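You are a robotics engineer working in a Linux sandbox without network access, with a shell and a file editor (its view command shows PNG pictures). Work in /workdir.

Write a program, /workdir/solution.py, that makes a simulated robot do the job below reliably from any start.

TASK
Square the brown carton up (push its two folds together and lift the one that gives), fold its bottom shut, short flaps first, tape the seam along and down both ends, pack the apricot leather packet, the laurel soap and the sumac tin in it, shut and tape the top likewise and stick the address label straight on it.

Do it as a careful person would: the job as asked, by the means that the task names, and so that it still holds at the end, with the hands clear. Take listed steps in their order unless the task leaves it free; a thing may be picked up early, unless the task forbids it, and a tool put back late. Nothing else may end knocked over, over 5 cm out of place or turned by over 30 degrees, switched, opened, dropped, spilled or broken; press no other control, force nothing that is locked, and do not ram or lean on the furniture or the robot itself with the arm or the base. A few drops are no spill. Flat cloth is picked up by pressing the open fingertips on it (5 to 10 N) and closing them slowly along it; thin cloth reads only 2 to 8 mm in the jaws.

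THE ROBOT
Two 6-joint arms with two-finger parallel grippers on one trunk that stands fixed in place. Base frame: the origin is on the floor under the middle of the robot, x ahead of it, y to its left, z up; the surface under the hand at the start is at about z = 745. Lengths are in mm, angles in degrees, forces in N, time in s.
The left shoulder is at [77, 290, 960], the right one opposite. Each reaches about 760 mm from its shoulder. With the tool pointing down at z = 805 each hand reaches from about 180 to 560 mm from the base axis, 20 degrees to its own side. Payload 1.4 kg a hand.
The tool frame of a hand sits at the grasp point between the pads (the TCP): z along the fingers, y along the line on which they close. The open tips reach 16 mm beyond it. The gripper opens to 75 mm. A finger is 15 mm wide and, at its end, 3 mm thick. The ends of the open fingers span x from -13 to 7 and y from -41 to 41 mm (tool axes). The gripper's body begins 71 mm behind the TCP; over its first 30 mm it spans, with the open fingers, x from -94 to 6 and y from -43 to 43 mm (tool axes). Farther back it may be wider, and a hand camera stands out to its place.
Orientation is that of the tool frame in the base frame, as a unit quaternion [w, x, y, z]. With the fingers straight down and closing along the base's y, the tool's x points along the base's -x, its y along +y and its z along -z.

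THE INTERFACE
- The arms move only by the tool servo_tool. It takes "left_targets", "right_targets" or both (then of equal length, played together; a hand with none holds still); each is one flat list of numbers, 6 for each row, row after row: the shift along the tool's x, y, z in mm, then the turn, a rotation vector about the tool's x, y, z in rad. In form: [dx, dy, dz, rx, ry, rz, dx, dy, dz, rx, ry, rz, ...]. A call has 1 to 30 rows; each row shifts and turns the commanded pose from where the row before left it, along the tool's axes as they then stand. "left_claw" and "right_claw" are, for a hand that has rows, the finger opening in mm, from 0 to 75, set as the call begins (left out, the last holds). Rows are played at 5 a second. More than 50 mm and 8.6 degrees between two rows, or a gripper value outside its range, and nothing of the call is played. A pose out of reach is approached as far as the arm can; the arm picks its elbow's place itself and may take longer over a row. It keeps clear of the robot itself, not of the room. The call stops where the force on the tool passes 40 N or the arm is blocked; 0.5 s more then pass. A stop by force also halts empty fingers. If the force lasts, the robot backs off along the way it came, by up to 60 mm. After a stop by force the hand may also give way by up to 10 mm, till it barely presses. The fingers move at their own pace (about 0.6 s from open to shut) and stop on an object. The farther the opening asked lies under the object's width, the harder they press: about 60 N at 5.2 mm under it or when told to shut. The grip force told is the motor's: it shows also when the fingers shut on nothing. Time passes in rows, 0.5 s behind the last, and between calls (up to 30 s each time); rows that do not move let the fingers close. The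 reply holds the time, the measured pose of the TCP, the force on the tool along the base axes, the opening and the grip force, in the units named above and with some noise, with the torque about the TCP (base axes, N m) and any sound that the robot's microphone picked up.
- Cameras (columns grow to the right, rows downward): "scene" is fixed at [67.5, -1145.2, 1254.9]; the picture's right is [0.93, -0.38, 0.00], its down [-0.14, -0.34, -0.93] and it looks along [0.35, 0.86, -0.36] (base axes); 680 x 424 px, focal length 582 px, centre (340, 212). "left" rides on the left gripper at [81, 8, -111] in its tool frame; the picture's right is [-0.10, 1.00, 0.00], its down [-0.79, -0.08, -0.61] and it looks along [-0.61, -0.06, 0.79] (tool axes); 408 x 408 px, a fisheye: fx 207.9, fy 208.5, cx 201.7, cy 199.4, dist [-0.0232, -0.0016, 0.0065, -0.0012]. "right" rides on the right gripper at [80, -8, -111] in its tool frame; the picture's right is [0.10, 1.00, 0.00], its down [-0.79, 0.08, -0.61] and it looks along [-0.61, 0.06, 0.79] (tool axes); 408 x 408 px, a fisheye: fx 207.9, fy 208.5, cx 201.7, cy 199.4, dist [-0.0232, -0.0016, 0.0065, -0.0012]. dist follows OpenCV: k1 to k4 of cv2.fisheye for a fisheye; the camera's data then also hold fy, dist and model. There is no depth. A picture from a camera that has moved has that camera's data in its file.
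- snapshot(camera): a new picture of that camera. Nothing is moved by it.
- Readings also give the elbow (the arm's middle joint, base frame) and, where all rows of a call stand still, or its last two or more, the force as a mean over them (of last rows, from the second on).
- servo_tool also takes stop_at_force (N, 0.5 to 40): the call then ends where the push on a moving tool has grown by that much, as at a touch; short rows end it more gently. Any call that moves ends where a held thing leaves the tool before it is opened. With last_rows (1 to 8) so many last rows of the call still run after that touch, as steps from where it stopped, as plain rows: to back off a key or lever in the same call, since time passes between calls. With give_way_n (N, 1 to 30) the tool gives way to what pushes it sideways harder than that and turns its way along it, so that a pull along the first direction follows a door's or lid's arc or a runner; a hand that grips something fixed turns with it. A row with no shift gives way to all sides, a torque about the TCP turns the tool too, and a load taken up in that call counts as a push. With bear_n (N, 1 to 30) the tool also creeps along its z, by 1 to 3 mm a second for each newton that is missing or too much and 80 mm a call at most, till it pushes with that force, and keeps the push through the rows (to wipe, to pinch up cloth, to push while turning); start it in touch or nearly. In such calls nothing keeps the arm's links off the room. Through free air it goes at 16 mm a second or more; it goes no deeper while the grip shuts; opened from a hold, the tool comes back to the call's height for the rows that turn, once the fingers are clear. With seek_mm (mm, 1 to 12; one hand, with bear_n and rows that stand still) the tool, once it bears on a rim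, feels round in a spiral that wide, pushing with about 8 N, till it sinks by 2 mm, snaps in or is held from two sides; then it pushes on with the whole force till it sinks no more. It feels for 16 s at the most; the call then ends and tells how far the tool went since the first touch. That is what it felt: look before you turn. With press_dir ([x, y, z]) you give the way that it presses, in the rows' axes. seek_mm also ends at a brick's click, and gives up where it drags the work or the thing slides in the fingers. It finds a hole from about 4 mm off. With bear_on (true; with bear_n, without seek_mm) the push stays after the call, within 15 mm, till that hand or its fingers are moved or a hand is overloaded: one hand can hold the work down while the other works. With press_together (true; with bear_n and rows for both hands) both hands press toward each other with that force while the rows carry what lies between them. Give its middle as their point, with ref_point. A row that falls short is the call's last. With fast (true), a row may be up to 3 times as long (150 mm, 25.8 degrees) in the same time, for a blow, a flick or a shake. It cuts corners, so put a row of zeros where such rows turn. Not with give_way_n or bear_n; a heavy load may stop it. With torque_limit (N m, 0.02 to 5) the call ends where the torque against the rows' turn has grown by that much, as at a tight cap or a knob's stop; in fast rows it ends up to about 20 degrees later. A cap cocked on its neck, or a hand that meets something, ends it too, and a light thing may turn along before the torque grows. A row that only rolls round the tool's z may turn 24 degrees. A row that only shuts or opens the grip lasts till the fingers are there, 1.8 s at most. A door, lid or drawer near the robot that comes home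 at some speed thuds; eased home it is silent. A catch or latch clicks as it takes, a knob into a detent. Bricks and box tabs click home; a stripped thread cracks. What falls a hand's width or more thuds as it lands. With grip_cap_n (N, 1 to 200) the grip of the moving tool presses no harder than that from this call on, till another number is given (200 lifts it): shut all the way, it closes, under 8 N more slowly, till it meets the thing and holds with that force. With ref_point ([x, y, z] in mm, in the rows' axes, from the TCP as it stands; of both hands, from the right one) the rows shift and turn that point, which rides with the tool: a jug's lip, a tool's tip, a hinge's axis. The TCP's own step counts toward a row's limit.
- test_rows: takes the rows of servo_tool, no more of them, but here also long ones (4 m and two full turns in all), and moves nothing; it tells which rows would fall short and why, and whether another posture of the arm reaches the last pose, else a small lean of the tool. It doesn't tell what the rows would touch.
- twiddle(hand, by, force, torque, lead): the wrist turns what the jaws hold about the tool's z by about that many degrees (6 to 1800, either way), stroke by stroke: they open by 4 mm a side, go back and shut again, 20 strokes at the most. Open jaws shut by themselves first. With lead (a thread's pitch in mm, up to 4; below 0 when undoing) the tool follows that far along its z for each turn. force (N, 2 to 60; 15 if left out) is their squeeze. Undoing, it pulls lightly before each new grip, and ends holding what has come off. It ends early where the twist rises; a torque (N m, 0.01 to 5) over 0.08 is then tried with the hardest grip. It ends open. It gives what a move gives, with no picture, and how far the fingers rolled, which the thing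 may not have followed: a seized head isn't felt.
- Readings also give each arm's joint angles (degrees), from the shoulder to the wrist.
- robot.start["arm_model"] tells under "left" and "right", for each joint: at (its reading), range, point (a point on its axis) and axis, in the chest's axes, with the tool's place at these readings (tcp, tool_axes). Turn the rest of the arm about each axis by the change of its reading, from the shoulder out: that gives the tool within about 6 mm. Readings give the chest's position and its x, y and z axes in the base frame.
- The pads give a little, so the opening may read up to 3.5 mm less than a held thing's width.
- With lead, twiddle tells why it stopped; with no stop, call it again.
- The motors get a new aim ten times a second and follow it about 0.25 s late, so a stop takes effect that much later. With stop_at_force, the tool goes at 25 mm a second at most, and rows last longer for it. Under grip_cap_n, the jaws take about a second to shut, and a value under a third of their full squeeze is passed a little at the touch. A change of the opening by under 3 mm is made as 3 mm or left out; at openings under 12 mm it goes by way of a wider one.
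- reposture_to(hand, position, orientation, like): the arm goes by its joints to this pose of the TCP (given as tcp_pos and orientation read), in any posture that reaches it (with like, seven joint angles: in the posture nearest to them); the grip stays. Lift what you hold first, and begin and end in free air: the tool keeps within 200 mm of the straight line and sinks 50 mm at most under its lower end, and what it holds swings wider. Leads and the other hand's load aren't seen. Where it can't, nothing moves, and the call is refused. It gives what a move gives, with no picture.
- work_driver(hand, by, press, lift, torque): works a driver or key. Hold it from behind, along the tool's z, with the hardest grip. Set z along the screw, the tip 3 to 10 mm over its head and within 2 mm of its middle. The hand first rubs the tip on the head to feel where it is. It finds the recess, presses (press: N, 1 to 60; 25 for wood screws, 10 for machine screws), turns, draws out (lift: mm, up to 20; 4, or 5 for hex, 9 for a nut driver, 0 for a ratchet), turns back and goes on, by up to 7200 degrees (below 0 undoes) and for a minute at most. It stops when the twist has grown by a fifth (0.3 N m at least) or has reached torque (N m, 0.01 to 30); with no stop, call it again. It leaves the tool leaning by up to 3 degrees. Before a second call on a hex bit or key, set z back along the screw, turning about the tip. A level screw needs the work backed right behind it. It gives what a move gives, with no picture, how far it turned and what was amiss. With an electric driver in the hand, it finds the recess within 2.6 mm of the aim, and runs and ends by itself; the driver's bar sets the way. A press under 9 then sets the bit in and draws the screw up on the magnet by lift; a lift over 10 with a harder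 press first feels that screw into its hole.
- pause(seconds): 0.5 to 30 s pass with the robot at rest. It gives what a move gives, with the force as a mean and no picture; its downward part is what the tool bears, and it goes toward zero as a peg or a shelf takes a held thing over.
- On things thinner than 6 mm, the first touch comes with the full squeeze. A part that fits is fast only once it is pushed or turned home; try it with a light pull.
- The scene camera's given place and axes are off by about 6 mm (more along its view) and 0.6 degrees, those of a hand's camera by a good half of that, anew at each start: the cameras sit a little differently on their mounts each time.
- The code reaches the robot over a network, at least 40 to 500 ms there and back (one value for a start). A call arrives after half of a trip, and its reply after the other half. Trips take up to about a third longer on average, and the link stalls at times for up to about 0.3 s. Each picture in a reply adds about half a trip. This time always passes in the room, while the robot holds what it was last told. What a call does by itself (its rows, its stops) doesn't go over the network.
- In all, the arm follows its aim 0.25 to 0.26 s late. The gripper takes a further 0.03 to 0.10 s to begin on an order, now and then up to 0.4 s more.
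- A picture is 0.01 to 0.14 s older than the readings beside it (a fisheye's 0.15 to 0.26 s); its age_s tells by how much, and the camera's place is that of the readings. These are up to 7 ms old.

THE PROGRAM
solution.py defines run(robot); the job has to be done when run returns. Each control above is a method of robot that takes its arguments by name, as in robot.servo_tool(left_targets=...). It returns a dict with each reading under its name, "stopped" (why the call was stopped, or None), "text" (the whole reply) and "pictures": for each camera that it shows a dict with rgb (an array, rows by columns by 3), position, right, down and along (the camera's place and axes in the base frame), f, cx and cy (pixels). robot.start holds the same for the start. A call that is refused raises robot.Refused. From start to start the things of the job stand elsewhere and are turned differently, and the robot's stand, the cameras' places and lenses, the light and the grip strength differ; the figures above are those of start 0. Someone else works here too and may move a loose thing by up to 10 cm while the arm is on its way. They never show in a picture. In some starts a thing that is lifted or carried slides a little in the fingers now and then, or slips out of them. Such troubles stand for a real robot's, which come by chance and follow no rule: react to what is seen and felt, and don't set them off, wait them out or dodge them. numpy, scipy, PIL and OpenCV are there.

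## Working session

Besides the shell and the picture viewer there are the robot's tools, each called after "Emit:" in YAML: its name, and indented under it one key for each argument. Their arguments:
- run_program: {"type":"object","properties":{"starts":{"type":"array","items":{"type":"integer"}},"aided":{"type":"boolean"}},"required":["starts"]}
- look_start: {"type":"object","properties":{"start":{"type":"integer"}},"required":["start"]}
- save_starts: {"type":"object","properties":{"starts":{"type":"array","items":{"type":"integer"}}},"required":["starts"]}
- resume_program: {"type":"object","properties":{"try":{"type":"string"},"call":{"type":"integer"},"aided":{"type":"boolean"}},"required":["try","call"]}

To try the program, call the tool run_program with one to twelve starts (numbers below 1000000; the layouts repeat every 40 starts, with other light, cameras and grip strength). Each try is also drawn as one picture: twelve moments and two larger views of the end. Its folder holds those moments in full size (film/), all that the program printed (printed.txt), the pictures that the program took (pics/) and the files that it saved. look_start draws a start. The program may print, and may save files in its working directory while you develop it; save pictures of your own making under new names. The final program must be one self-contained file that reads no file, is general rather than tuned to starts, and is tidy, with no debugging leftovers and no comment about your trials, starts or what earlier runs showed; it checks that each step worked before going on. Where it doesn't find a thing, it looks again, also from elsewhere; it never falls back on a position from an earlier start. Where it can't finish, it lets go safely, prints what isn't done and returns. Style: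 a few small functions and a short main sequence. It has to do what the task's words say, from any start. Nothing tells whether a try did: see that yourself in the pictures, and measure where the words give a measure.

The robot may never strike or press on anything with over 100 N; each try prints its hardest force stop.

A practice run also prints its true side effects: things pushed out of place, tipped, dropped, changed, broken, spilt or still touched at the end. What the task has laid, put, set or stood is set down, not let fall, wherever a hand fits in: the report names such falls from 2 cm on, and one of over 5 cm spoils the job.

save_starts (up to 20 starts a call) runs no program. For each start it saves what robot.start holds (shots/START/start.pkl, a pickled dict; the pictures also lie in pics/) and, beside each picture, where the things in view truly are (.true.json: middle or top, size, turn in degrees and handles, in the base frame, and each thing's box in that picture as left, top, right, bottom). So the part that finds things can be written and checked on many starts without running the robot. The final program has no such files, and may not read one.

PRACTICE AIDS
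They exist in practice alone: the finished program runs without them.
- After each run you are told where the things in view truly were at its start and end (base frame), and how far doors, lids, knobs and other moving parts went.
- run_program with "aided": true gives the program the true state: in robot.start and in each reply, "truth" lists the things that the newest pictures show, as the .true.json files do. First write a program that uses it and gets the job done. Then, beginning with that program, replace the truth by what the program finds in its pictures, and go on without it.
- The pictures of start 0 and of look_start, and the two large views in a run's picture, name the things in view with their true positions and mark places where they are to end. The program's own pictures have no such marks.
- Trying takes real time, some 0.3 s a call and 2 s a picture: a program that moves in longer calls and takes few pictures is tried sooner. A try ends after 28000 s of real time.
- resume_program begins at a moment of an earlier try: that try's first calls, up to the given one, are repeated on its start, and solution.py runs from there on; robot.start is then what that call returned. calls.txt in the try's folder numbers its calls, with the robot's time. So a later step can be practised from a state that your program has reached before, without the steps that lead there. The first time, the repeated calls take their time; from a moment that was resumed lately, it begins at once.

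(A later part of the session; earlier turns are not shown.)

```bash
cd /workdir && cat src/a_core.py
```

```text
"""Erects a flat carton, tapes its bottom, packs it, tapes its top and labels it."""
import itertools
import re

import cv2
import numpy as np
from scipy.optimize import least_squares
from scipy.spatial.transform import Rotation

SIDES = ("left", "right")
TABLE = 745.0
UP = np.array([0.0, 0.0, 1.0])
DOWN = np.diag([-1.0, 1.0, -1.0])
REST = [-12, 5, 95, 62, 90, 0]


class Trouble(Exception):
    """A step did not work and could not be put right."""


# ---------------------------------------------------------------- geometry

def unit(v):
    v = np.asarray(v, float)
    return v / np.linalg.norm(v)


def turn(axis, degrees):
    return cv2.Rodrigues(unit(axis) * np.radians(degrees))[0]


def rx(degrees):
    return turn([1, 0, 0], degrees)


def ry(degrees):
    return turn([0, 1, 0], degrees)


def rz(degrees):
    return turn([0, 0, 1], degrees)


def pose(p=(0, 0, 0), R=np.eye(3)):
    T = np.eye(4)
    T[:3, :3], T[:3, 3] = R, p
    return T


def inv(T):
    return pose(-T[:3, :3].T @ T[:3, 3], T[:3, :3].T)


def at(T, points):
    return np.asarray(points, float) @ T[:3, :3].T + T[:3, 3]


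def shifted(T, by):
    return pose(T[:3, 3] + by, T[:3, :3])


def rotvec(R):
    return Rotation.from_matrix(R).as_rotvec()


def nudged(T, x):
    """T turned by x[:3] (degrees) and shifted by x[3:], both in its own axes."""
    return T @ pose(x[3:6], cv2.Rodrigues(np.radians(x[:3]))[0])


def blend(A, B, s):
    spin = cv2.Rodrigues(s * rotvec(A[:3, :3].T @ B[:3, :3]))[0]
    return pose(A[:3, 3] + s * (B[:3, 3] - A[:3, 3]), A[:3, :3] @ spin)


def gap(A, B):
    """Distance (mm) and angle (degrees) between two poses."""
    return np.linalg.norm(A[:3, 3] - B[:3, 3]), np.degrees(np.linalg.norm(rotvec(A[:3, :3].T @ B[:3, :3])))


def axes(z, x):
    """The rotation with this z axis, and its x axis as near to x as can be."""
    z = unit(z)
    x = unit(np.asarray(x, float) - z * np.dot(z, x))
    return np.column_stack([x, np.cross(z, x), z])


def heading(v):
    return np.degrees(np.arctan2(v[1], v[0]))


def wrap(degrees, period=360):
    return (degrees + period / 2) % period - period / 2


def block(T, *size):
    """An obstacle: the pose of its middle and its half sizes."""
    return T, np.array(size) / 2


def hand(bearing, tilt, roll=0):
    """A hand that points down, is rolled, and is then tilted to point toward the bearing."""
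    return rz(bearing) @ ry(-tilt) @ rz(roll) @ DOWN


def tip(p, R, x=-1.0, y=0.0):
    """The pose of a hand whose fingertips are at p."""
    return pose(np.asarray(p, float) - R @ [x, y, 16], R)


def back(T, distance):
    return T @ pose([0, 0, -distance])


def other(side):
    return SIDES[side == "left"]


# ---------------------------------------------------------------- arms

class Arm:
    """Kinematics of one arm, with the difference between its motors and its links."""

    JOINTS = [0, 1, 3, 4, 5, 6]
    FLEX = np.array([0, 0.055, 0.055, 0.27, 0.44, 0])  # degrees per N m
    PLAY = np.array([0, 0, 0, 0.09, 0.08, 0])
    LAG = np.array([0.12, 0.04, 0.02, 0.02, 0.04, 0.05])  # of the links behind the motors
    GIVE = np.degrees(1 / np.array([80, 80, 80, 10, 10, 10]))  # of the motors, in degrees per N m
    DRAG = np.array([0.12, 0.4, 0.25, 0.25, 0.25, 0.18])  # by how many degrees friction holds each joint back
    FINGER = [(-1, 0, 10, 6), (-6, 1, -4, 10), (-10, 2, -22, 13), (-30, 3, -24, 11), (-15, 8, -46, 18),
              (-50, 4, -46, 15)]

    def __init__(self, start, side):
        model = start["arm_model"][side]
        self.side = side
        self.zero, self.range, self.point, self.axis = (
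            np.array(model[key], float)[self.JOINTS] for key in ("at", "range", "point", "axis"))
        self.axis /= np.linalg.norm(self.axis, axis=1, keepdims=True)
        self.twist = np.zeros((6, 4, 4))
        self.twist[:, :3, :3] = np.cross(np.eye(3), self.axis[:, None])
        self.twist[:, :3, 3] = np.cross(self.point, self.axis)
        self.tool = pose(model["tcp"], axes(model["tool_axes"][2], model["tool_axes"][0]))
        self.chest = pose(start["chest position"], axes(start["chest axes"][2], start["chest axes"][0]))
        self.offset = np.zeros(6)
        self.mount = np.zeros(6)
        self.rise = 0.0
        self.tint = np.zeros(3)
        self.carry()
        self.reread(start)

    def carry(self, weight=0.0, centre=(0, 0, 0), contact=(0, 0, 0), load=()):
        """Tells what the hand holds: its weight, and in the tool's axes its centre, pushing point and spheres."""
        self.weight, self.centre, self.contact, self.load = weight, centre, contact, list(load)

    def chain(self, q):
        """The tool's pose, and a point and the direction of every joint's axis; q may hold many postures."""
        angles = np.radians(q - self.zero)[..., None, None]
        links = np.eye(4) + np.sin(angles) * self.twist + (1 - np.cos(angles)) * (self.twist @ self.twist)
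        frames = [self.chest @ links[..., 0, :, :]]
        for i in range(1, 6):
            frames.append(frames[-1] @ links[..., i, :, :])
        frames = np.stack(frames, -3)
        points = (frames[..., :3, :3] @ self.point[..., None])[..., 0] + frames[..., :3, 3]
        return frames[..., 5, :, :] @ self.tool, points, (frames[..., :3, :3] @ self.axis[..., None])[..., 0]

    def balls(self, q):
        """Centres and radii of spheres that cover the hand, what it holds and the arm."""
        F, p, dirs = self.chain(np.atleast_2d(q))
        hand = [(81, 8 if self.side == "left" else -8, -111, 23), (20, 0, -118, 10), (45, 0, -116, 10)]
        hand += [(-44, 0, z, 32) for z in (-100, -130, -166)]
        hand += [(x, y, -72, 24) for x in (-18, -45, -73) for y in (-21, 21)]
        hand += [(x, k * (self.width / 2 + y), z, r) for k in (-1, 1) for x, y, z, r in self.FINGER]
        hand = np.array(hand + self.load)
        centres = [hand[:, :3] @ F[:, :3, :3].transpose(0, 2, 1) + F[:, None, :3, 3], p[:, 4:5] + 10 * dirs[:, 4:5],
                   np.linspace(p[:, 3], p[:, 2], 7, axis=1), np.linspace(p[:, 2], p[:, 1], 6, axis=1)[:, :4]]
        return np.concatenate(centres, 1), np.r_[hand[:, 3], 36, 38, [35] * 6, [43] * 4]

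    def fk(self, q):
        return self.chain(q)[0]

    def limits(self):
        return (self.range + self.offset[:, None] + [2.5, -2.5]).T

    def ik(self, T, q):
        """Joint angles for the pose, starting from q, and by how much they miss it."""
        low, high = self.limits()
        for _ in range(40):
            F, points, dirs = self.chain(q)
            miss = np.r_[T[:3, 3] - F[:3, 3], 200 * cv2.Rodrigues(T[:3, :3] @ F[:3, :3].T)[0].ravel()]
            if np.linalg.norm(miss) < 0.1:
                break
            J = np.vstack([np.cross(dirs, F[:3, 3] - points).T, 200 * dirs.T])
            step = np.degrees(np.linalg.solve(J.T @ J + 20 * np.eye(6), J.T @ miss))
            q, before = np.clip(q + step * min(1, 25 / np.abs(step).max()), low, high), q
            if np.abs(q - before).max() < 0.003:
                break
        return q, np.linalg.norm(miss)

    def sag(self, q):
        """How far the links bend under their own weight, in degrees at each joint."""
        F, p, dirs = self.chain(q)
        centres = np.array([(p[1] + p[2]) / 2, (p[2] + p[3]) / 2, p[4], p[5], at(F, [-44, 0, -100])])
        weights = np.outer([1.5, 1.0, 0.45, 0.4, 0.6], -9.81e-3 * UP)
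        torque = np.array([np.cross(centres[max(j - 1, 0):] - p[j], weights[max(j - 1, 0):]).sum(0) @ dirs[j]
                           for j in range(6)])
        return self.FLEX * torque + self.PLAY * np.tanh(torque / 0.08)

    def read(self, reply):
        w, x, y, z = reply[self.side + "_orientation"]
        self.told = pose(reply[self.side + "_tcp_pos"] + self.rise * UP, Rotation.from_quat([x, y, z, w]).as_matrix())
        self.motors = np.array(reply[self.side + "_joint angles"], float)[self.JOINTS]
        self.force = np.array(reply.get(self.side + "_mean force", reply[self.side + "_wrist_force"]), float)
        self.width = reply[self.side + "_grip_width"]

    def reread(self, reply):
        """Takes the measured pose as the commanded one, as the robot does after a stop."""
        self.read(reply)
        self.sent, self.aim, self.push, self.sense = self.told, self.motors, np.zeros(3), np.zeros(6)
        self.rebase()

    def lift(self, by):
        """Raises the frame in which true poses are told."""
        self.rise += by
        self.chest, self.told, self.sent = (shifted(T, by * UP) for T in (self.chest, self.told, self.sent))
        self.rebase()

    def rebase(self):
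        self.q = self.links() + self.offset
        self.goal = self.true()

    def strain(self):
        """The torque that each motor gives beyond the arm's own weight and friction."""
        return (self.aim - self.motors - self.sense * self.DRAG) / self.GIVE

    def links(self):
        return self.motors + self.sag(self.motors) - self.FLEX * self.strain() - self.LAG * self.sense

    def true(self):
        """Where the tool really is."""
        return self.fk(self.links() + self.offset) @ inv(self.fk(self.motors)) @ self.told

    def felt(self):
        """The force that the hand exerts, from how far its motors lag."""
        F, points, dirs = self.chain(self.links() + self.offset)
        torque = self.strain() - np.cross(dirs, at(F, self.centre) - points) @ (self.weight * UP) / 1000
        trust = self.GIVE / self.DRAG
        levers = np.cross(dirs, at(F, self.contact) - points) / 1000
        return np.linalg.lstsq(levers * trust[:, None], torque * trust, rcond=None)[0]

    def bearing(self, p):
        """The direction in which a place lies from this arm's shoulder."""
        return heading(np.asarray(p)[:2] - self.point[0, :2])

    def aim_for(self, row):
        """The motors' aim for a row: the links' angles, the tool's push and the way each joint is turning."""
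        q, push, sense = np.split(row, [6, 9])
        F, points, dirs = self.chain(q)
        torque = sum(np.cross(dirs, at(F, point) - points) @ force / 1000
                     for point, force in ((self.contact, push), (self.centre, self.weight * UP)))
        return q - self.offset - self.sag(q) + torque * (self.GIVE + self.FLEX) + sense * (self.DRAG + self.LAG)

    def order(self, row):
        return self.fk(self.aim_for(row))

    def row(self):
        return np.r_[self.q, self.push, self.sense]


class Robot:
    """Moves the hands through true poses."""

    def __init__(self, robot):
        self.robot = robot
        self.arm = {side: Arm(robot.start, side) for side in SIDES}
        self.reply = robot.start
        self.known = {}
        self.heard = ""
        self.room = {"table": [block(pose([600, 0, TABLE - 100]), 1000, 2000, 200)],
                     "trunk": [block(pose([0, 0, 785]), 330, 1000, 200)]}

    def spaces(self, points, without=()):
        """The distance of each point from the nearest thing in the room."""
        T, half = map(np.array, zip(*[b for name, parts in self.room.items() if name not in without for b in parts]))
        out = np.abs((points.reshape(-1, 3) - T[:, None, :3, 3]) @ T[:, :3, :3]) - half[:, None]
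        apart = np.linalg.norm(np.maximum(out, 0), axis=-1) + np.minimum(out.max(-1), 0)
        return apart.min(0).reshape(points.shape[:-1])

    def apart(self, side, q):
        """For each posture, the least room between this arm and the other."""
        (centres, radii), arm = self.arm[side].balls(q), self.arm[other(side)]
        others, widths = arm.balls(arm.q)
        return (np.linalg.norm(centres[:, :, None] - others[0], axis=-1) - radii[:, None] - widths).min((1, 2)) - 10

    def clearance(self, side, q, without=()):
        """For each posture, the least room between this arm and the things or the other arm."""
        centres, radii = self.arm[side].balls(q)
        room = (self.spaces(centres, without) - radii).min(1)
        return room if other(side) in without else np.minimum(room, self.apart(side, q))

    def ease(self, side, poses, without=()):
        """How well the hand gets through the poses: its least room in mm, less where joints near their limits."""
        arm = self.arm[side]
        try:
            rows = [self.posture(side, poses[0])]
        except Trouble:
            return -999
        for T in poses[1:]:
            q, miss = arm.ik(T, rows[-1])
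            if miss > 3:
                return -999
            rows.append(q)
        low, high = arm.limits()
        return min(self.clearance(side, np.array(rows), without).min(), 3 * np.minimum(rows - low, high - rows).min())

    def choose(self, side, ways, without=(), enough=20, least=0):
        """The first of the ways (lists of poses) that has room enough, else the one with the most."""
        best = (least, None)
        for way in ways:
            best = max(best, (self.ease(side, way, without), way), key=lambda pair: pair[0])
            if best[0] >= enough:
                break
        if best[1] is None:
            raise Trouble(f"the {side} hand has no room to work")
        return best[1]

    def route(self, side, end, margin=22):
        """Postures that lead the arm to the end posture, clear of everything."""
        arm, rng = self.arm[side], np.random.default_rng(0)
        s = np.linspace(0, 1, 41)
        ends = self.clearance(side, np.array([arm.q, end])) - 1
        need = np.minimum(margin, np.minimum(ends[0] + 60 * s, ends[1] + 60 * (1 - s)))
        waves = np.sin(np.outer(s, [1, 2, 3]) * np.pi)
        best, bends, (low, high) = (np.inf, None, None), np.zeros((3, 6)), arm.limits()
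        low[2] = min(30, arm.q[2], end[2])
        spare = np.minimum(3 * waves[:, :1], 1) * (3 + arm.weight * np.array([0, 0, 0, 2, 2, 1]))
        for n in range(1500):
            trial = bends + min(n, 1) * rng.normal(0, rng.choice([2, 6, 16]), (3, 6)) / [[1], [2], [3]]
            way = np.clip(np.linspace(arm.q, end, 41) + waves @ trial, low + spare, high - spare)
            lack = np.maximum(need - self.clearance(side, way), 0)
            cost = lack.sum() + 0.3 * np.linalg.norm(np.diff(way, axis=0), axis=1).sum()
            if cost < best[0]:
                best, bends = (cost, lack.max(), way), trial
            if best[1] < 1 or best[1] < 5 and n > 200:
                break
        if best[1] > margin / 2:
            raise Trouble(f"the {side} hand finds no free way to {arm.fk(end)[:3, 3].round()}")
        count = int(np.abs(np.diff(best[2], axis=0)).max() * 40 / 7) + 2
        return [np.array([np.interp(t, s, joint) for joint in best[2].T]) for t in np.linspace(0, 1, count)[1:]]

    def go(self, side, to, claw=None, hold=0):
        """Brings one hand through free air to a pose or a posture."""
        if claw is not None and abs(claw - self.arm[side].width) > 3:
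            self.grip(side, claw, 3)
        for _ in range(3):
            way = self.route(side, self.posture(side, to) if np.ndim(to) == 2 else np.array(to, float))
            if self.play({side: way + way[-1:] * hold}, {}):
                return
        raise Trouble(f"the {side} hand was stopped on its way")

    def meet(self, left, right, claws=(None, None)):
        """Brings both hands to their poses, one after the other; the right one makes way first if it has to."""
        if self.apart("left", self.posture("left", left))[0] < 30:
            self.go("right", REST)
        self.go("left", left, claws[0])
        self.go("right", right, claws[1])

    def move(self, left=None, right=None, speed=150, spin=38, hold=0, **options):
        """Moves along straight lines through the poses; tells whether it got to the end."""
        ways = {s: w if isinstance(w, list) else [w] for s, w in zip(SIDES, (left, right)) if w is not None}
        now = {s: self.arm[s].goal for s in ways}
        rows = {s: [] for s in ways}
        for i in range(max(map(len, ways.values()))):
            to = {s: w[min(i, len(w) - 1)] for s, w in ways.items()}
            n = int(np.ceil(max(5 * max(np.divide(gap(now[s], to[s]), (speed, spin))) for s in ways) - 0.01)) or 1
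            for s in ways:
                rows[s] += [blend(now[s], to[s], (k + 1) / n) for k in range(n)]
            now = to
        return self.play({s: self.solve(s, r + r[-1:] * hold) for s, r in rows.items()}, options)

    def solve(self, side, poses):
        arm, rows = self.arm[side], []
        q = arm.q
        for T in poses:
            q, miss = arm.ik(T, q)
            if miss > 12:
                raise Trouble(f"the {side} hand cannot reach {T[:3, 3].round()}")
            rows.append(q)
        return rows

    def swing(self, left=None, right=None, hold=0, **options):
        """Moves through free air by the joints, to poses or to joint angles."""
        ends = {s: self.posture(s, w) if np.ndim(w) == 2 else np.array(w, float)
                for s, w in zip(SIDES, (left, right)) if w is not None}
        n = int(max(np.abs(q - self.arm[s].q).max() for s, q in ends.items()) / 8) + 1
        return self.play({s: list(np.linspace(self.arm[s].q, q, n + 1)[1:]) + [q] * hold for s, q in ends.items()},
                         options)

    def posture(self, side, T):
        arm = self.arm[side]
        for seed in (arm.q, *([20, 10, 90, 50, 90, roll] for roll in (0.0, 90.0, -90.0))):
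            q, miss = arm.ik(T, np.array(seed))
            if miss < 3:
                return q
        raise Trouble(f"the {side} hand cannot reach {T[:3, 3].round()}")

    def play(self, rows, options):
        """Sends rows of joint angles, split into steps and calls that the servo accepts."""
        steps = {s: [] for s in rows}
        last = {s: (self.arm[s].row(), self.arm[s].sent) for s in rows}
        for s, angles in rows.items():
            arm = self.arm[s]
            pushes = np.linspace(arm.push, options.pop(s + "_push", arm.push), len(angles) + 1)
            senses = [arm.sense]
            for step in np.diff([arm.q, *angles], axis=0):
                senses.append(np.clip(senses[-1] + step / 0.12, -1, 1))
            rows[s] = np.hstack([angles, pushes[1:], senses[1:]])
        for row in zip(*rows.values()):
            ends = {s: (r, self.arm[s].order(r)) for s, r in zip(rows, row)}
            n = int(max(max(np.divide(gap(last[s][1], ends[s][1]), (46, 8))) for s in rows)) + 1
            for s in rows:
                between = np.linspace(last[s][0], ends[s][0], n + 1)[1:-1]
                steps[s] += [(r, self.arm[s].order(r)) for r in between] + [ends[s]]
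            last = ends
        count = len(next(iter(steps.values())))
        return all(self.send({s: steps[s][first:first + 30] for s in rows}, options) for first in range(0, count, 30))

    def send(self, steps, options):
        call = dict(options)
        for side, part in steps.items():
            poses = [self.arm[side].sent] + [T for _, T in part]
            call[side + "_targets"] = [float(v) for A, B in zip(poses, poses[1:]) for D in [inv(A) @ B]
                                       for v in (*D[:3, 3], *rotvec(D[:3, :3]))]
        self.reply = reply = self.robot.servo_tool(**call)
        self.heard += " ".join(re.findall(r"heard:.*", reply["text"]))
        short = re.findall(r"(\w+) hand out of reach[^\n]*?\(row (\d+):[^\n]*?short by ([\d.]+) mm", reply["text"])
        for side, arm in self.arm.items():
            arm.read(reply)
            if reply["stopped"]:
                arm.reread(reply)
            elif side in steps:
                k = int(short[0][1]) - 1 if short else len(steps[side]) - 1
                before = steps[side][k - 1] if k else (arm.row(), arm.sent)
                row, T = steps[side][k]
                lost = sum(float(mm) for hand, _, mm in short if hand == side) / (gap(before[1], T)[0] + 1e-6)
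                row, arm.sent = row + min(lost, 1) * (before[0] - row), blend(T, before[1], min(lost, 1))
                arm.q, arm.push, arm.sense = np.split(row, [6, 9])
                arm.goal, arm.aim = arm.fk(arm.q), arm.aim_for(row)
        return not (reply["stopped"] or short)

    def grip(self, side, width, rows=4, **options):
        self.move(**{side: self.arm[side].goal, side + "_claw": float(width)}, hold=rows - 1, **options)
        return self.arm[side].width

    def settle(self, side, T, within=1.5):
        """Moves to the pose in free air and makes up for the joints' friction."""
        arm = self.arm[side]
        self.move(**{side: T})
        for _ in range(2):
            off, tilt = gap(arm.true(), T)
            if off > within or tilt > 1:
                self.move(**{side: arm.goal @ inv(arm.true()) @ T})

    def look(self, name):
        picture = self.robot.snapshot(camera=name)["pictures"][name]
        return View(picture, self.arm.get(name), self.arm.values())


# ---------------------------------------------------------------- cameras

class View:
    """A picture with its camera; a hand's camera follows the arm's calibration."""

    def __init__(self, picture, arm, arms):
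        self.rgb = np.ascontiguousarray(picture["rgb"])
        self.f = np.array([picture["f"], picture.get("fy", picture["f"])])
        self.c = np.array([picture["cx"], picture["cy"]])
        self.k = np.r_[picture["dist"][::-1], 1] if picture.get("model") == "fisheye" else None
        self.T = pose(picture["position"], axes(picture["along"], picture["right"]))
        self.arm, self.balls = arm, [a.balls(a.links() + a.offset) for a in arms if a is not arm]
        self.covered = []
        if arm:
            self.q, self.opening = arm.links(), arm.width
            self.on_tool = inv(arm.fk(arm.motors)) @ shifted(self.T, arm.rise * UP)
            self.place()

    def place(self):
        self.hand = self.arm.fk(self.q + self.arm.offset)
        self.T = nudged(self.hand @ self.on_tool, self.arm.mount)

    def pixels(self, points):
        X = (np.asarray(points, float) - self.T[:3, 3]) @ self.T[:3, :3]
        if self.k is None:
            return X[..., :2] / np.maximum(X[..., 2:], 1e-3) * self.f + self.c
        r = np.linalg.norm(X[..., :2], axis=-1, keepdims=True) + 1e-9
        angle = np.minimum(np.arctan2(r, X[..., 2:]), 1.5)
        return X[..., :2] / r * angle * np.polyval(self.k, angle ** 2) * self.f + self.c

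    def bearings(self, uv):
        """Unit rays in the camera's own axes."""
        m = (np.asarray(uv, float) - self.c) / self.f
        r = np.linalg.norm(m, axis=-1, keepdims=True) + 1e-9
        angle = np.arctan(r) if self.k is None else r
        for _ in range(0 if self.k is None else 5):
            angle = r / np.polyval(self.k, angle ** 2)
        return np.concatenate([m / r * np.sin(angle), np.cos(angle)], -1)

    def on_level(self, uv, z):
        ray = self.bearings(uv) @ self.T[:3, :3].T
        return self.T[:3, 3] + ray * (z - self.T[2, 3]) / np.minimum(ray[..., 2:], -1e-3)

    def clear(self):
        """1 where the picture shows the room rather than the hand or the lens's rim."""
        mask = cv2.fillPoly(np.ones(self.rgb.shape[:2], np.uint8), self.covered, 0)
        for centres, radii in self.balls:
            far = np.linalg.norm(centres[0] - self.T[:3, 3], axis=1)
            for uv, r in zip(self.pixels(centres[0]), 1.1 * self.f[0] * radii / far):
                cv2.circle(mask, np.clip(uv, -999, 1999).astype(int).tolist(), int(r) + 1, 0, -1)
        if self.arm:
            rows, cols = np.indices(mask.shape)
            mask[np.hypot(cols - self.c[0], rows - self.c[1]) > 212] = 0
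            y = self.opening / 2
            parts = [[(x, s * w, z) for x, z, thick in ((9, 18, 6), (-15, 18, 6), (10, -66, 34), (-96, -66, 30))
                      for w in (y - 3, y + thick)] for s in (-1, 1)]
            parts.append([(x, w, z) for x in (12, -96) for w in (-48, 48) for z in (-60, -100)])
            parts.append([(x, w, z) for x in (-6, -80) for w in (-34, 34) for z in (-90, -200)])
            for corners in map(np.array, parts):
                cloud = np.linspace(corners[:, None], corners[None], 5).reshape(-1, 3)
                cv2.fillConvexPoly(mask, cv2.convexHull(self.pixels(at(self.hand, cloud)).astype(np.int32)), 0)
        return mask


# ---------------------------------------------------------------- calibration

def matched_rays(views):
    """Features seen in two views: the views' indices and the ray in each."""
    sift, found = cv2.SIFT_create(contrastThreshold=0.012, enable_precise_upscale=True), []
    for view in views:
        mask = cv2.erode(view.clear(), np.ones((9, 9), np.uint8))
        keys, d = sift.detectAndCompute(cv2.cvtColor(view.rgb, cv2.COLOR_RGB2GRAY), mask)
        small = np.array([key.size < 9 for key in keys])
        found.append((view.bearings([key.pt for key in keys])[small], np.sqrt(d / d.sum(1, keepdims=True))[small]))
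    out = []
    for i, (a, da) in enumerate(found):
        for j, (b, db) in enumerate(found[:i]):
            dist = np.sqrt(np.maximum(2 - 2 * da @ db.T, 0))
            k, two = dist.argmin(1), np.partition(dist, 1, axis=1)[:, :2]
            normal = np.cross(unit(views[j].T[:3, 3] - views[i].T[:3, 3]), a @ views[i].T[:3, :3].T)
            good = (two[:, 0] < 0.75 * two[:, 1]) & (dist.argmin(0)[k] == np.arange(len(k)))
            good &= np.abs((normal * (b[k] @ views[j].T[:3, :3].T)).sum(1)) < 0.25
            out += [(i, j, a[m], b[k[m]]) for m in np.flatnonzero(good)]
    return [np.array(column) for column in zip(*out)]


def calibrate(arms, views):
    """Fits the joints' offsets and the cameras' mounts so that the views agree with each other."""
    i, j, a, b = matched_rays(views)
    spread = np.tile([0.6, 0.3, 0.4, 1.5, 1.5, 4, 0.3, 0.3, 0.3, 3, 3, 6], 2)

    def misfit(x):
        for arm, values in zip(arms, (x * spread).reshape(2, 2, 6)):
            arm.offset, arm.mount = values
        for view in views:
            view.place()
        T = np.array([view.T for view in views])
        ra, rb = np.einsum("nij,nj->ni", T[i, :3, :3], a), np.einsum("nij,nj->ni", T[j, :3, :3], b)
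        na, nb = (np.cross(T[j, :3, 3] - T[i, :3, 3], r) for r in (ra, rb))
        return 208 * (na * rb).sum(1) / np.sqrt((na ** 2).sum(1) + (nb ** 2).sum(1))

    x = np.zeros(24)
    for scale in (12, 6, 3, 2, 1, 1, 0.6, 0.6, 0.6):
        r = misfit(x)
        J = np.column_stack([(misfit(x + 1e-3 * e) - r) / 1e-3 for e in np.eye(24)])
        step = np.zeros(24)
        for _ in range(6):
            w = 1 / (1 + ((r + J @ step) / scale) ** 2) / (3 * scale) ** 2
            step = -np.linalg.solve(J.T * w @ J + np.eye(24), J.T * w @ r + x)
        x += step
    agreeing = np.count_nonzero(np.abs(misfit(x)) < 1)
    for arm in arms:
        arm.rebase()
    return agreeing
```

```bash
cd /workdir && cat src/c_vision.py src/d_survey.py src/e_carton.py
```

```text
# ---------------------------------------------------------------- finding things

def shades(view):
    """Redness, yellowness and brightness of each pixel, against the table's."""
    logs = np.log(cv2.GaussianBlur(view.rgb, (0, 0), 0.6).astype(np.float32) + 8)
    return (logs @ [[1, 0, 1 / 3], [-1, 1, 1 / 3], [0, -1, 1 / 3]] - view.arm.tint).astype(np.float32)


def plan_view(views, z, xs, ys):
    """The shades of the level z as seen from above: at each place the median of the five steepest views."""
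    grid = np.dstack([*np.meshgrid(xs, ys, indexing="ij"), np.full((len(xs), len(ys)), z)])
    layers, slants = [], []
    for view in views:
        uv, ray = view.pixels(grid).astype(np.float32), view.T[:3, 3] - grid
        seen = cv2.remap(view.clear(), uv, None, cv2.INTER_NEAREST) > 0
        layers.append(np.where(seen[..., None], cv2.remap(shades(view), uv, None, cv2.INTER_LINEAR), np.inf))
        slants.append(np.where(seen, np.hypot(ray[..., 0], ray[..., 1]) / ray[..., 2], np.inf))
    layers = np.sort(np.take_along_axis(np.array(layers), np.argsort(slants, axis=0)[:5, ..., None], 0), axis=0)
    middle = np.isfinite(layers).sum(0, keepdims=True) // 2
    return np.nan_to_num(np.take_along_axis(layers, middle, 0)[0], posinf=-1)


def colours(plan):
    """How well each place of a plan view fits each colour, from 0 to 1."""
    red, yellow, light = np.moveaxis(plan, -1, 0)

    def every(*excess):
        return np.clip(0.5 + 5 * np.min(excess, axis=0), 0, 1)

    return {"red": every(red - 0.35, 0.1 - yellow), "green": every(-0.18 - red, yellow + 0.1),
            "orange": every(red - 0.05, yellow - 0.2), "white": every(light - 0.4, -0.15 - yellow),
            "black": every(-0.1 - red, -0.2 - yellow, 0.05 - light, light + 0.99),
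            "wood": every(red + 0.12, yellow + 0.18),
            "card": every(light / 2 - 1.5 * red + 0.04, 0.55 - light, red + 0.2, 0.2 - np.abs(yellow))}


def spot(views, z, patches, yaws, near=(480, 0), reach=(330, 680)):
    """Where a pattern of patches (colour, weight, x, y, length, width) fits the level z best, and how well."""
    xs, ys = (np.arange(c - r, c + r, 4.0) for c, r in zip(near, reach))
    maps = colours(plan_view(views, z, xs, ys))
    size = int(max(np.hypot(abs(x) + a / 2, abs(y) + (b or a) / 2) for _, _, x, y, a, b in patches) / 4) + 1
    cells = 4.0 * (np.indices((2 * size + 1,) * 2).transpose(1, 2, 0) - size)
    best = (-1, None)
    for yaw in yaws:
        score = 0
        for colour, weight, x, y, a, b in patches:
            off = np.abs(cells @ rz(yaw)[:2, :2] - [x, y])
            inside = (off <= [a / 2, b / 2]).all(-1) if b else np.linalg.norm(off, axis=-1) <= a / 2
            score += weight * cv2.filter2D(maps[colour], -1, inside / inside.sum(), borderType=cv2.BORDER_CONSTANT)
        i, j = np.unravel_index(score.argmax(), score.shape)
        if score[i, j] > best[0]:
            best = score[i, j], pose([xs[i], ys[j], TABLE], rz(yaw))
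    return best


def outline(parts):
    """Points along the edges of blocks and of discs (which have two sizes only), and the edges' directions."""
    points, ways = [], []
    for T, half in parts:
        if len(half) == 2:
            turns = np.linspace(0, 2 * np.pi, int(half[0] * 0.6) + 8, endpoint=False)
            way = np.column_stack([-np.sin(turns), np.cos(turns), 0 * turns])
            local = np.column_stack([half[0] * np.cos(turns), half[0] * np.sin(turns), half[1] + 0 * turns])
        else:
            rows = [(np.roll([s, b, c], k) * half, np.eye(3)[k]) for k in range(3)
                    for s in np.linspace(-1, 1, int(half[k] / 7) + 2)[1:-1]
                    for b in ((-1, 1) if half[k - 2] > 2 else (1,)) for c in ((-1, 1) if half[k - 1] > 2 else (1,))]
            local, way = map(np.array, zip(*rows))
        points.append(at(T, local))
        ways.append(way @ T[:3, :3].T)
    return np.vstack(points), np.vstack(ways)


def visible(view, points, parts):
    """Which points the view shows, with the parts in the way."""
    uv = np.clip(view.pixels(points).round().astype(int), 0, np.array(view.rgb.shape[1::-1]) - 1)
    seen = cv2.erode(view.clear(), np.ones((7, 7), np.uint8), borderValue=0)[uv[:, 1], uv[:, 0]] > 0
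    for T, half in parts:
        half = np.maximum(np.r_[[0.75 * half[0]] * 2, half[1]] if len(half) == 2 else half - 0.7, 0.01)
        eye, ends = at(inv(T), view.T[:3, 3]), at(inv(T), points)
        hits = np.sort((np.array([-half, half])[:, None] - eye) / (ends - eye + 1e-9), axis=0)
        seen &= ~((hits[0].max(1) < hits[1].min(1)) & (hits[0].max(1) < 0.995))
    return seen


def edge_profiles(view, parts, points, ways, spread):
    """For each seen point: the edge strength across its edge, and how the model's numbers move it along that."""
    seen = visible(view, points[0], parts)
    uv = view.pixels(points[:, seen])
    along = view.pixels(points[0, seen] + ways[seen]) - uv[0]
    along /= np.linalg.norm(along, axis=1, keepdims=True) + 1e-9
    across = along[:, ::-1] * [1, -1]
    moves = ((uv[1:] - uv[0]) * across).sum(-1).T * 10
    step = np.maximum(np.linalg.norm(moves * spread, axis=1) / 7, 0.4)[:, None]
    if not seen.any():
        return np.zeros((0, 41)), moves
    line = uv[0, :, None] + (step * np.arange(-21, 22))[..., None] * across[:, None]
    logs = np.log(view.rgb.astype(np.float32) + 25)
    cut = sum(cv2.remap(logs, (line + k * along[:, None]).astype(np.float32), None, cv2.INTER_LINEAR)
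              for k in (-2, -1, 0, 1, 2)) / 5
    change = cut[:, 2:] - cut[:, :-2]
    strength = np.linalg.norm(change - 0.5 * change.mean(-1, keepdims=True), axis=-1)
    return strength / (strength.max(1, keepdims=True) + 0.025), moves / step


def fit(views, model, spread):
    """The numbers, from zero within about their spread, that lay the model on the pictures' edges, and how well."""
    rng, spread = np.random.default_rng(0), np.array(spread, float)
    x = np.zeros(len(spread))
    for scale in (1, 0.5, 0.22, 0.1, 0.04):
        parts = model(x)
        points = np.array([outline(model(x + d))[0] for d in np.vstack([0 * x, 0.1 * np.eye(len(x))])])
        ways = outline(parts)[1]
        profiles, moves = map(np.vstack, zip(*[edge_profiles(v, parts, points, ways, scale * spread) for v in views]))
        if len(profiles) < 8:
            return x, 0.0
        pick = rng.permutation(len(profiles))[:900]
        profiles, moves, rows = profiles[pick], moves[pick], np.arange(len(pick))
        mean, cover = 0 * x, np.diag((1.3 * scale * spread) ** 2)
        for _ in range(10):
            tries = rng.multivariate_normal(mean, cover, 500)
            where = np.clip(20 + tries @ moves.T, 0, 39.99)
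            cell, part = where.astype(int), where % 1
            score = (profiles[rows, cell] * (1 - part) + profiles[rows, cell + 1] * part).mean(1)
            best = np.argsort(0.004 * (((x + tries) / spread) ** 2).sum(1) - score)[:40]
            mean, cover = tries[best].mean(0), 0.8 * np.cov(tries[best].T) + 0.2 * cover
        x = x + mean
    return x, score[best].mean()


def moved(T, x):
    """T shifted by x[0], x[1] and x[3] along the base's axes and turned by x[2] about the vertical."""
    return pose(T[:3, 3] + [x[0], x[1], x[3]], rz(x[2]) @ T[:3, :3])


def locate(views, T, parts, spread=(8, 8, 5, 3)):
    """Refines the pose of a rigid thing that stands level."""
    x, quality = fit(views, lambda x: [(moved(T, x) @ P, half) for P, half in parts], spread)
    return moved(T, x), quality


def lying(x, y, top, *size):
    """A block or a disc (diameter, height) with its top at this height."""
    return block(pose([x, y, top - size[-1] / 2]), *size)


# Each thing has its origin on the table: the level and pattern to spot it by, the turns to try, and its parts.
THINGS = {
    "carton": (8, [("card", 2.6, 75, 0, 370, 262), ("card", -1.6, 75, 0, 430, 322)], range(-135, -44, 4),
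               [lying(75, 0, 11, 370, 262, 0), *[lying(40, v, 11, 0, 70, 0) for v in (-95, 95)]]),
    "soap": (37, [("green", 1.5, 0, 0, 58, 46), ("green", -0.5, 0, 0, 80, 70)], range(0, 180, 10),
             [lying(0, 0, 37, 58, 46, 32)]),
    "tin": (31, [("red", 1.5, 0, 0, 54, 0), ("red", -1.2, 0, 0, 90, 0), ("white", 0.7, 0, 0, 20, 0),
                 ("white", -0.7, 0, 0, 90, 0)], [0], [lying(0, 0, 31, 54, 26)]),
    "packet": (25, [("orange", 1.8, 0, 0, 110, 50), ("orange", -1.5, 0, 0, 140, 80), ("white", 0.6, 0, 0, 44, 22),
                    ("white", -0.6, 0, 0, 140, 80)], range(0, 180, 6), [lying(0, 0, 25, 110, 50, 20)]),
    "label": (80, [("white", 1, 0, 0, 62, 100), ("white", -0.6, 0, 0, 110, 150), ("black", 0.7, 0, 37, 120, 110)],
              range(0, 360, 6), [lying(0, 0, 80, 62, 100, 0), lying(0, 37, 79.5, 120, 110, 75)]),
    "gun": (50, [("red", 0.7, 0, 0, 70, 0), ("orange", 0.6, 0, 0, 104, 0), ("red", 0.5, -122, -27.5, 125, 24)],
            range(0, 360, 5), [lying(0, 0, 59, 72, 2), lying(0, 0, 59, 104, 50), lying(103, -59, 60, 23, 50),
                               lying(-123, -27.5, 49, 125, 22, 34)]),
    "stand": (15, [("white", 1, 25, 0, 50, 340), ("white", -1, -25, 0, 50, 340)], range(-36, 37, 6), []),
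}


def find(views, name, **where):
    """Where a thing is, and how sure the colours and the edges are of it."""
    z, patches, yaws, parts = THINGS[name]
    score, T = spot(views, TABLE + z, patches, yaws, **where)
    T, quality = locate(views, T, parts)
    return T, score, quality


def learn_tint(arm, views):
    plan = plan_view([v for v in views if v.arm is arm], TABLE, np.arange(260, 620, 10), np.arange(-300, 400, 10))
    arm.tint = arm.tint + np.median(plan.reshape(-1, 3), axis=0)


# ---------------------------------------------------------------- looking

ITEMS = ("packet", "soap", "tin")
SURVEY = [[0, 9, 99, 72, 90, 0], [2, 33, 68, 78, 90, 80], [10, 23, 91, 58, 125, 32], [5, 0, 112, 26, 135, 80],
          [20, -3, 117, 14, 105, 11], [-8, 12, 104, 44, 90, -20], [38, 22, 88, 58, 97, 38], [36, 14, 96, 52, 80, -55],
          [25, 8, 98, 42, 50, -80], [10, 22, 84, 73, 90, -95], [14, 3, 119, 46, 52, -12], [30, 30, 72, 66, 112, -20]]


def note(bot, name, T):
    """Remembers where a thing lies and keeps the arms off it."""
    bot.known[name] = T
    parts = [block(P, *(2 * half[[0, 0, 1]] if len(half) == 2 else 2 * half)) for P, half in THINGS[name][3]]
    if name == "gun":
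        parts.append(block(pose([65, -25, 34], rz(-40)), 100, 40, 52))
    bot.room[name] = [(T @ P, half) for P, half in parts]


def peek(bot, side, target, distance=270, rolls=(0, 40, -40, 80, -80)):
    """Takes a picture of a place from as steeply above as the hand can get."""
    def ways():
        for far, tilt, roll in itertools.product((1, 1.25, 1.5), (0, 15, 30, 45), rolls):
            R = hand(bot.arm[side].bearing(target), tilt, roll)
            yield [pose(target - R @ (far * distance * unit([-0.26, 0, 0.96]) + [81, 0, -111]), R)]

    bot.go(side, bot.choose(side, ways(), enough=30, least=15)[0], hold=2)
    return bot.look(side)


def look_round(bot, target, sides=SIDES, distance=330):
    """Takes two pictures of a place with each hand."""
    views = []
    for side in sides:
        if other(side) in sides and bot.apart(side, bot.arm[side].q)[0] < 120:
            bot.go(other(side), REST)
        views += [peek(bot, side, target, distance, rolls) for rolls in ((70, 50), (-70, -50))]
    return views


def survey(bot):
    """Looks over the table from many postures, calibrates the arms on these views and finds the things."""
    views = []
    for k in range(len(SURVEY)):
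        bot.swing(left=SURVEY[k - 4], right=SURVEY[k], hold=2)
        views += [bot.look(side) for side in SIDES]
    if calibrate(list(bot.arm.values()), views) < 300:
        raise Trouble("the cameras' pictures do not agree")
    for arm in bot.arm.values():
        learn_tint(arm, views)
    found = {name: find(views, name)[0] for name in ("carton", "gun", "label", *ITEMS)}
    level = np.median([T[2, 3] for T in found.values()])
    for arm in bot.arm.values():
        arm.lift(TABLE - level)
    for view in views:
        view.place()
    for name, T in found.items():
        note(bot, name, pose([*T[:2, 3], TABLE], T[:3, :3]))
    survey_room(bot, views)


def survey_room(bot, views):
    """Notes the trays, the stand with the instructions and the wall beside the table."""
    bot.room["trays"] = [block(bot.known["gun"] @ pose([-21, 37, 6]), 340, 250, 12),
                         block(bot.known["label"] @ pose([0, -42, 6]), 180, 300, 12)]
    stand = spot(views, TABLE + 15, *THINGS["stand"][1:3], near=(690, 0), reach=(170, 450))[1]
    bot.room["stand"] = [block(stand @ pose([0, 0, 0], ry(12)) @ pose([70, 0, 150]), 160, 440, 330)]
    ys = np.arange(300, 900, 4.0)
    wood = colours(plan_view(views, TABLE, np.arange(280, 700, 8.0), ys))["wood"].mean(0)
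    bot.room["wall"] = [block(pose([400, ys[np.cumsum(wood - 0.3).argmax()] + 145, 1000]), 1600, 200, 1200)]


# ---------------------------------------------------------------- the carton's shape

# The carton's frame lies in its middle: x along the long walls, z toward the end that is worked on.
WALLS = ("far", "near", "left", "right")
BOARD = 3.6
FINGERS = np.array([(x, k * y, z) for z in np.linspace(16, -58, 16) for k in (-1, 1)
                    for thick in [np.interp(z, [-58, -30, -10, 16], [22, 15, 5, 3])]
                    for x, y in ((5, 0), (z - 22, 0), (5, thick), (z - 22, min(thick, 6)), (max(z - 22, -25), thick))])


def wall(B, name, corner=90.0):
    """A frame in the middle of a wall's inner face, with y outward; corner is the angle between the walls."""
    half = B @ pose(R=rz(180 * (name in ("near", "right"))))
    if name in ("left", "right"):
        return half @ pose(rz(corner) @ [75, 0, 0])
    return half @ pose([110, 0, 0], rz(corner - 180))


def flap(B, name, angle, corner=90.0, end=1):
    """A frame on a flap's outer face at its hinge, with y outward and z along the flap; 90 degrees is shut."""
    hinge = 55.5 if name in ("left", "right") else 52
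    return wall(B, name, corner) @ pose(R=ry(90 - 90 * end)) @ pose([0, 0, hinge], rx(angle)) @ pose([0, BOARD, 0])


def panels(B, upper, lower, corner=90.0):
    """The four walls and the eight flaps, at these angles, as blocks."""
    sizes = (150, 150, 220, 220)
    parts = [block(wall(B, name, corner) @ pose([0, BOARD / 2, 0]), size + 4, BOARD, 111 if size > 200 else 104)
             for name, size in zip(WALLS, sizes)]
    return parts + [block(flap(B, name, angle, corner, end) @ pose([0, -BOARD / 2, 37.5]), size - 6, BOARD, 75)
                    for end, angles in ((1, upper), (-1, lower)) for name, size, angle in zip(WALLS, sizes, angles)]


def tube(C, corner):
    """The frame of a carton that lies on its front wall, whose frame is C."""
    return C @ pose([0, 0, BOARD], rx(90)) @ pose(rz(corner) @ [75, 0, 0])


def touching(F, R, radius, along=0.0, finger=0, opening=0.0):
    """The pose in which one finger (or both, when shut) rests on the flap F with its tip this far from the hinge."""
    points = (FINGERS[finger * FINGERS[:, 1] >= 0] - [-1, 0, 16]) @ (F[:3, :3].T @ R).T
    return tip(at(F, [along, -points[points[:, 2] + radius < 77, 1].min(), radius]), R, y=finger * opening / 2)
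```

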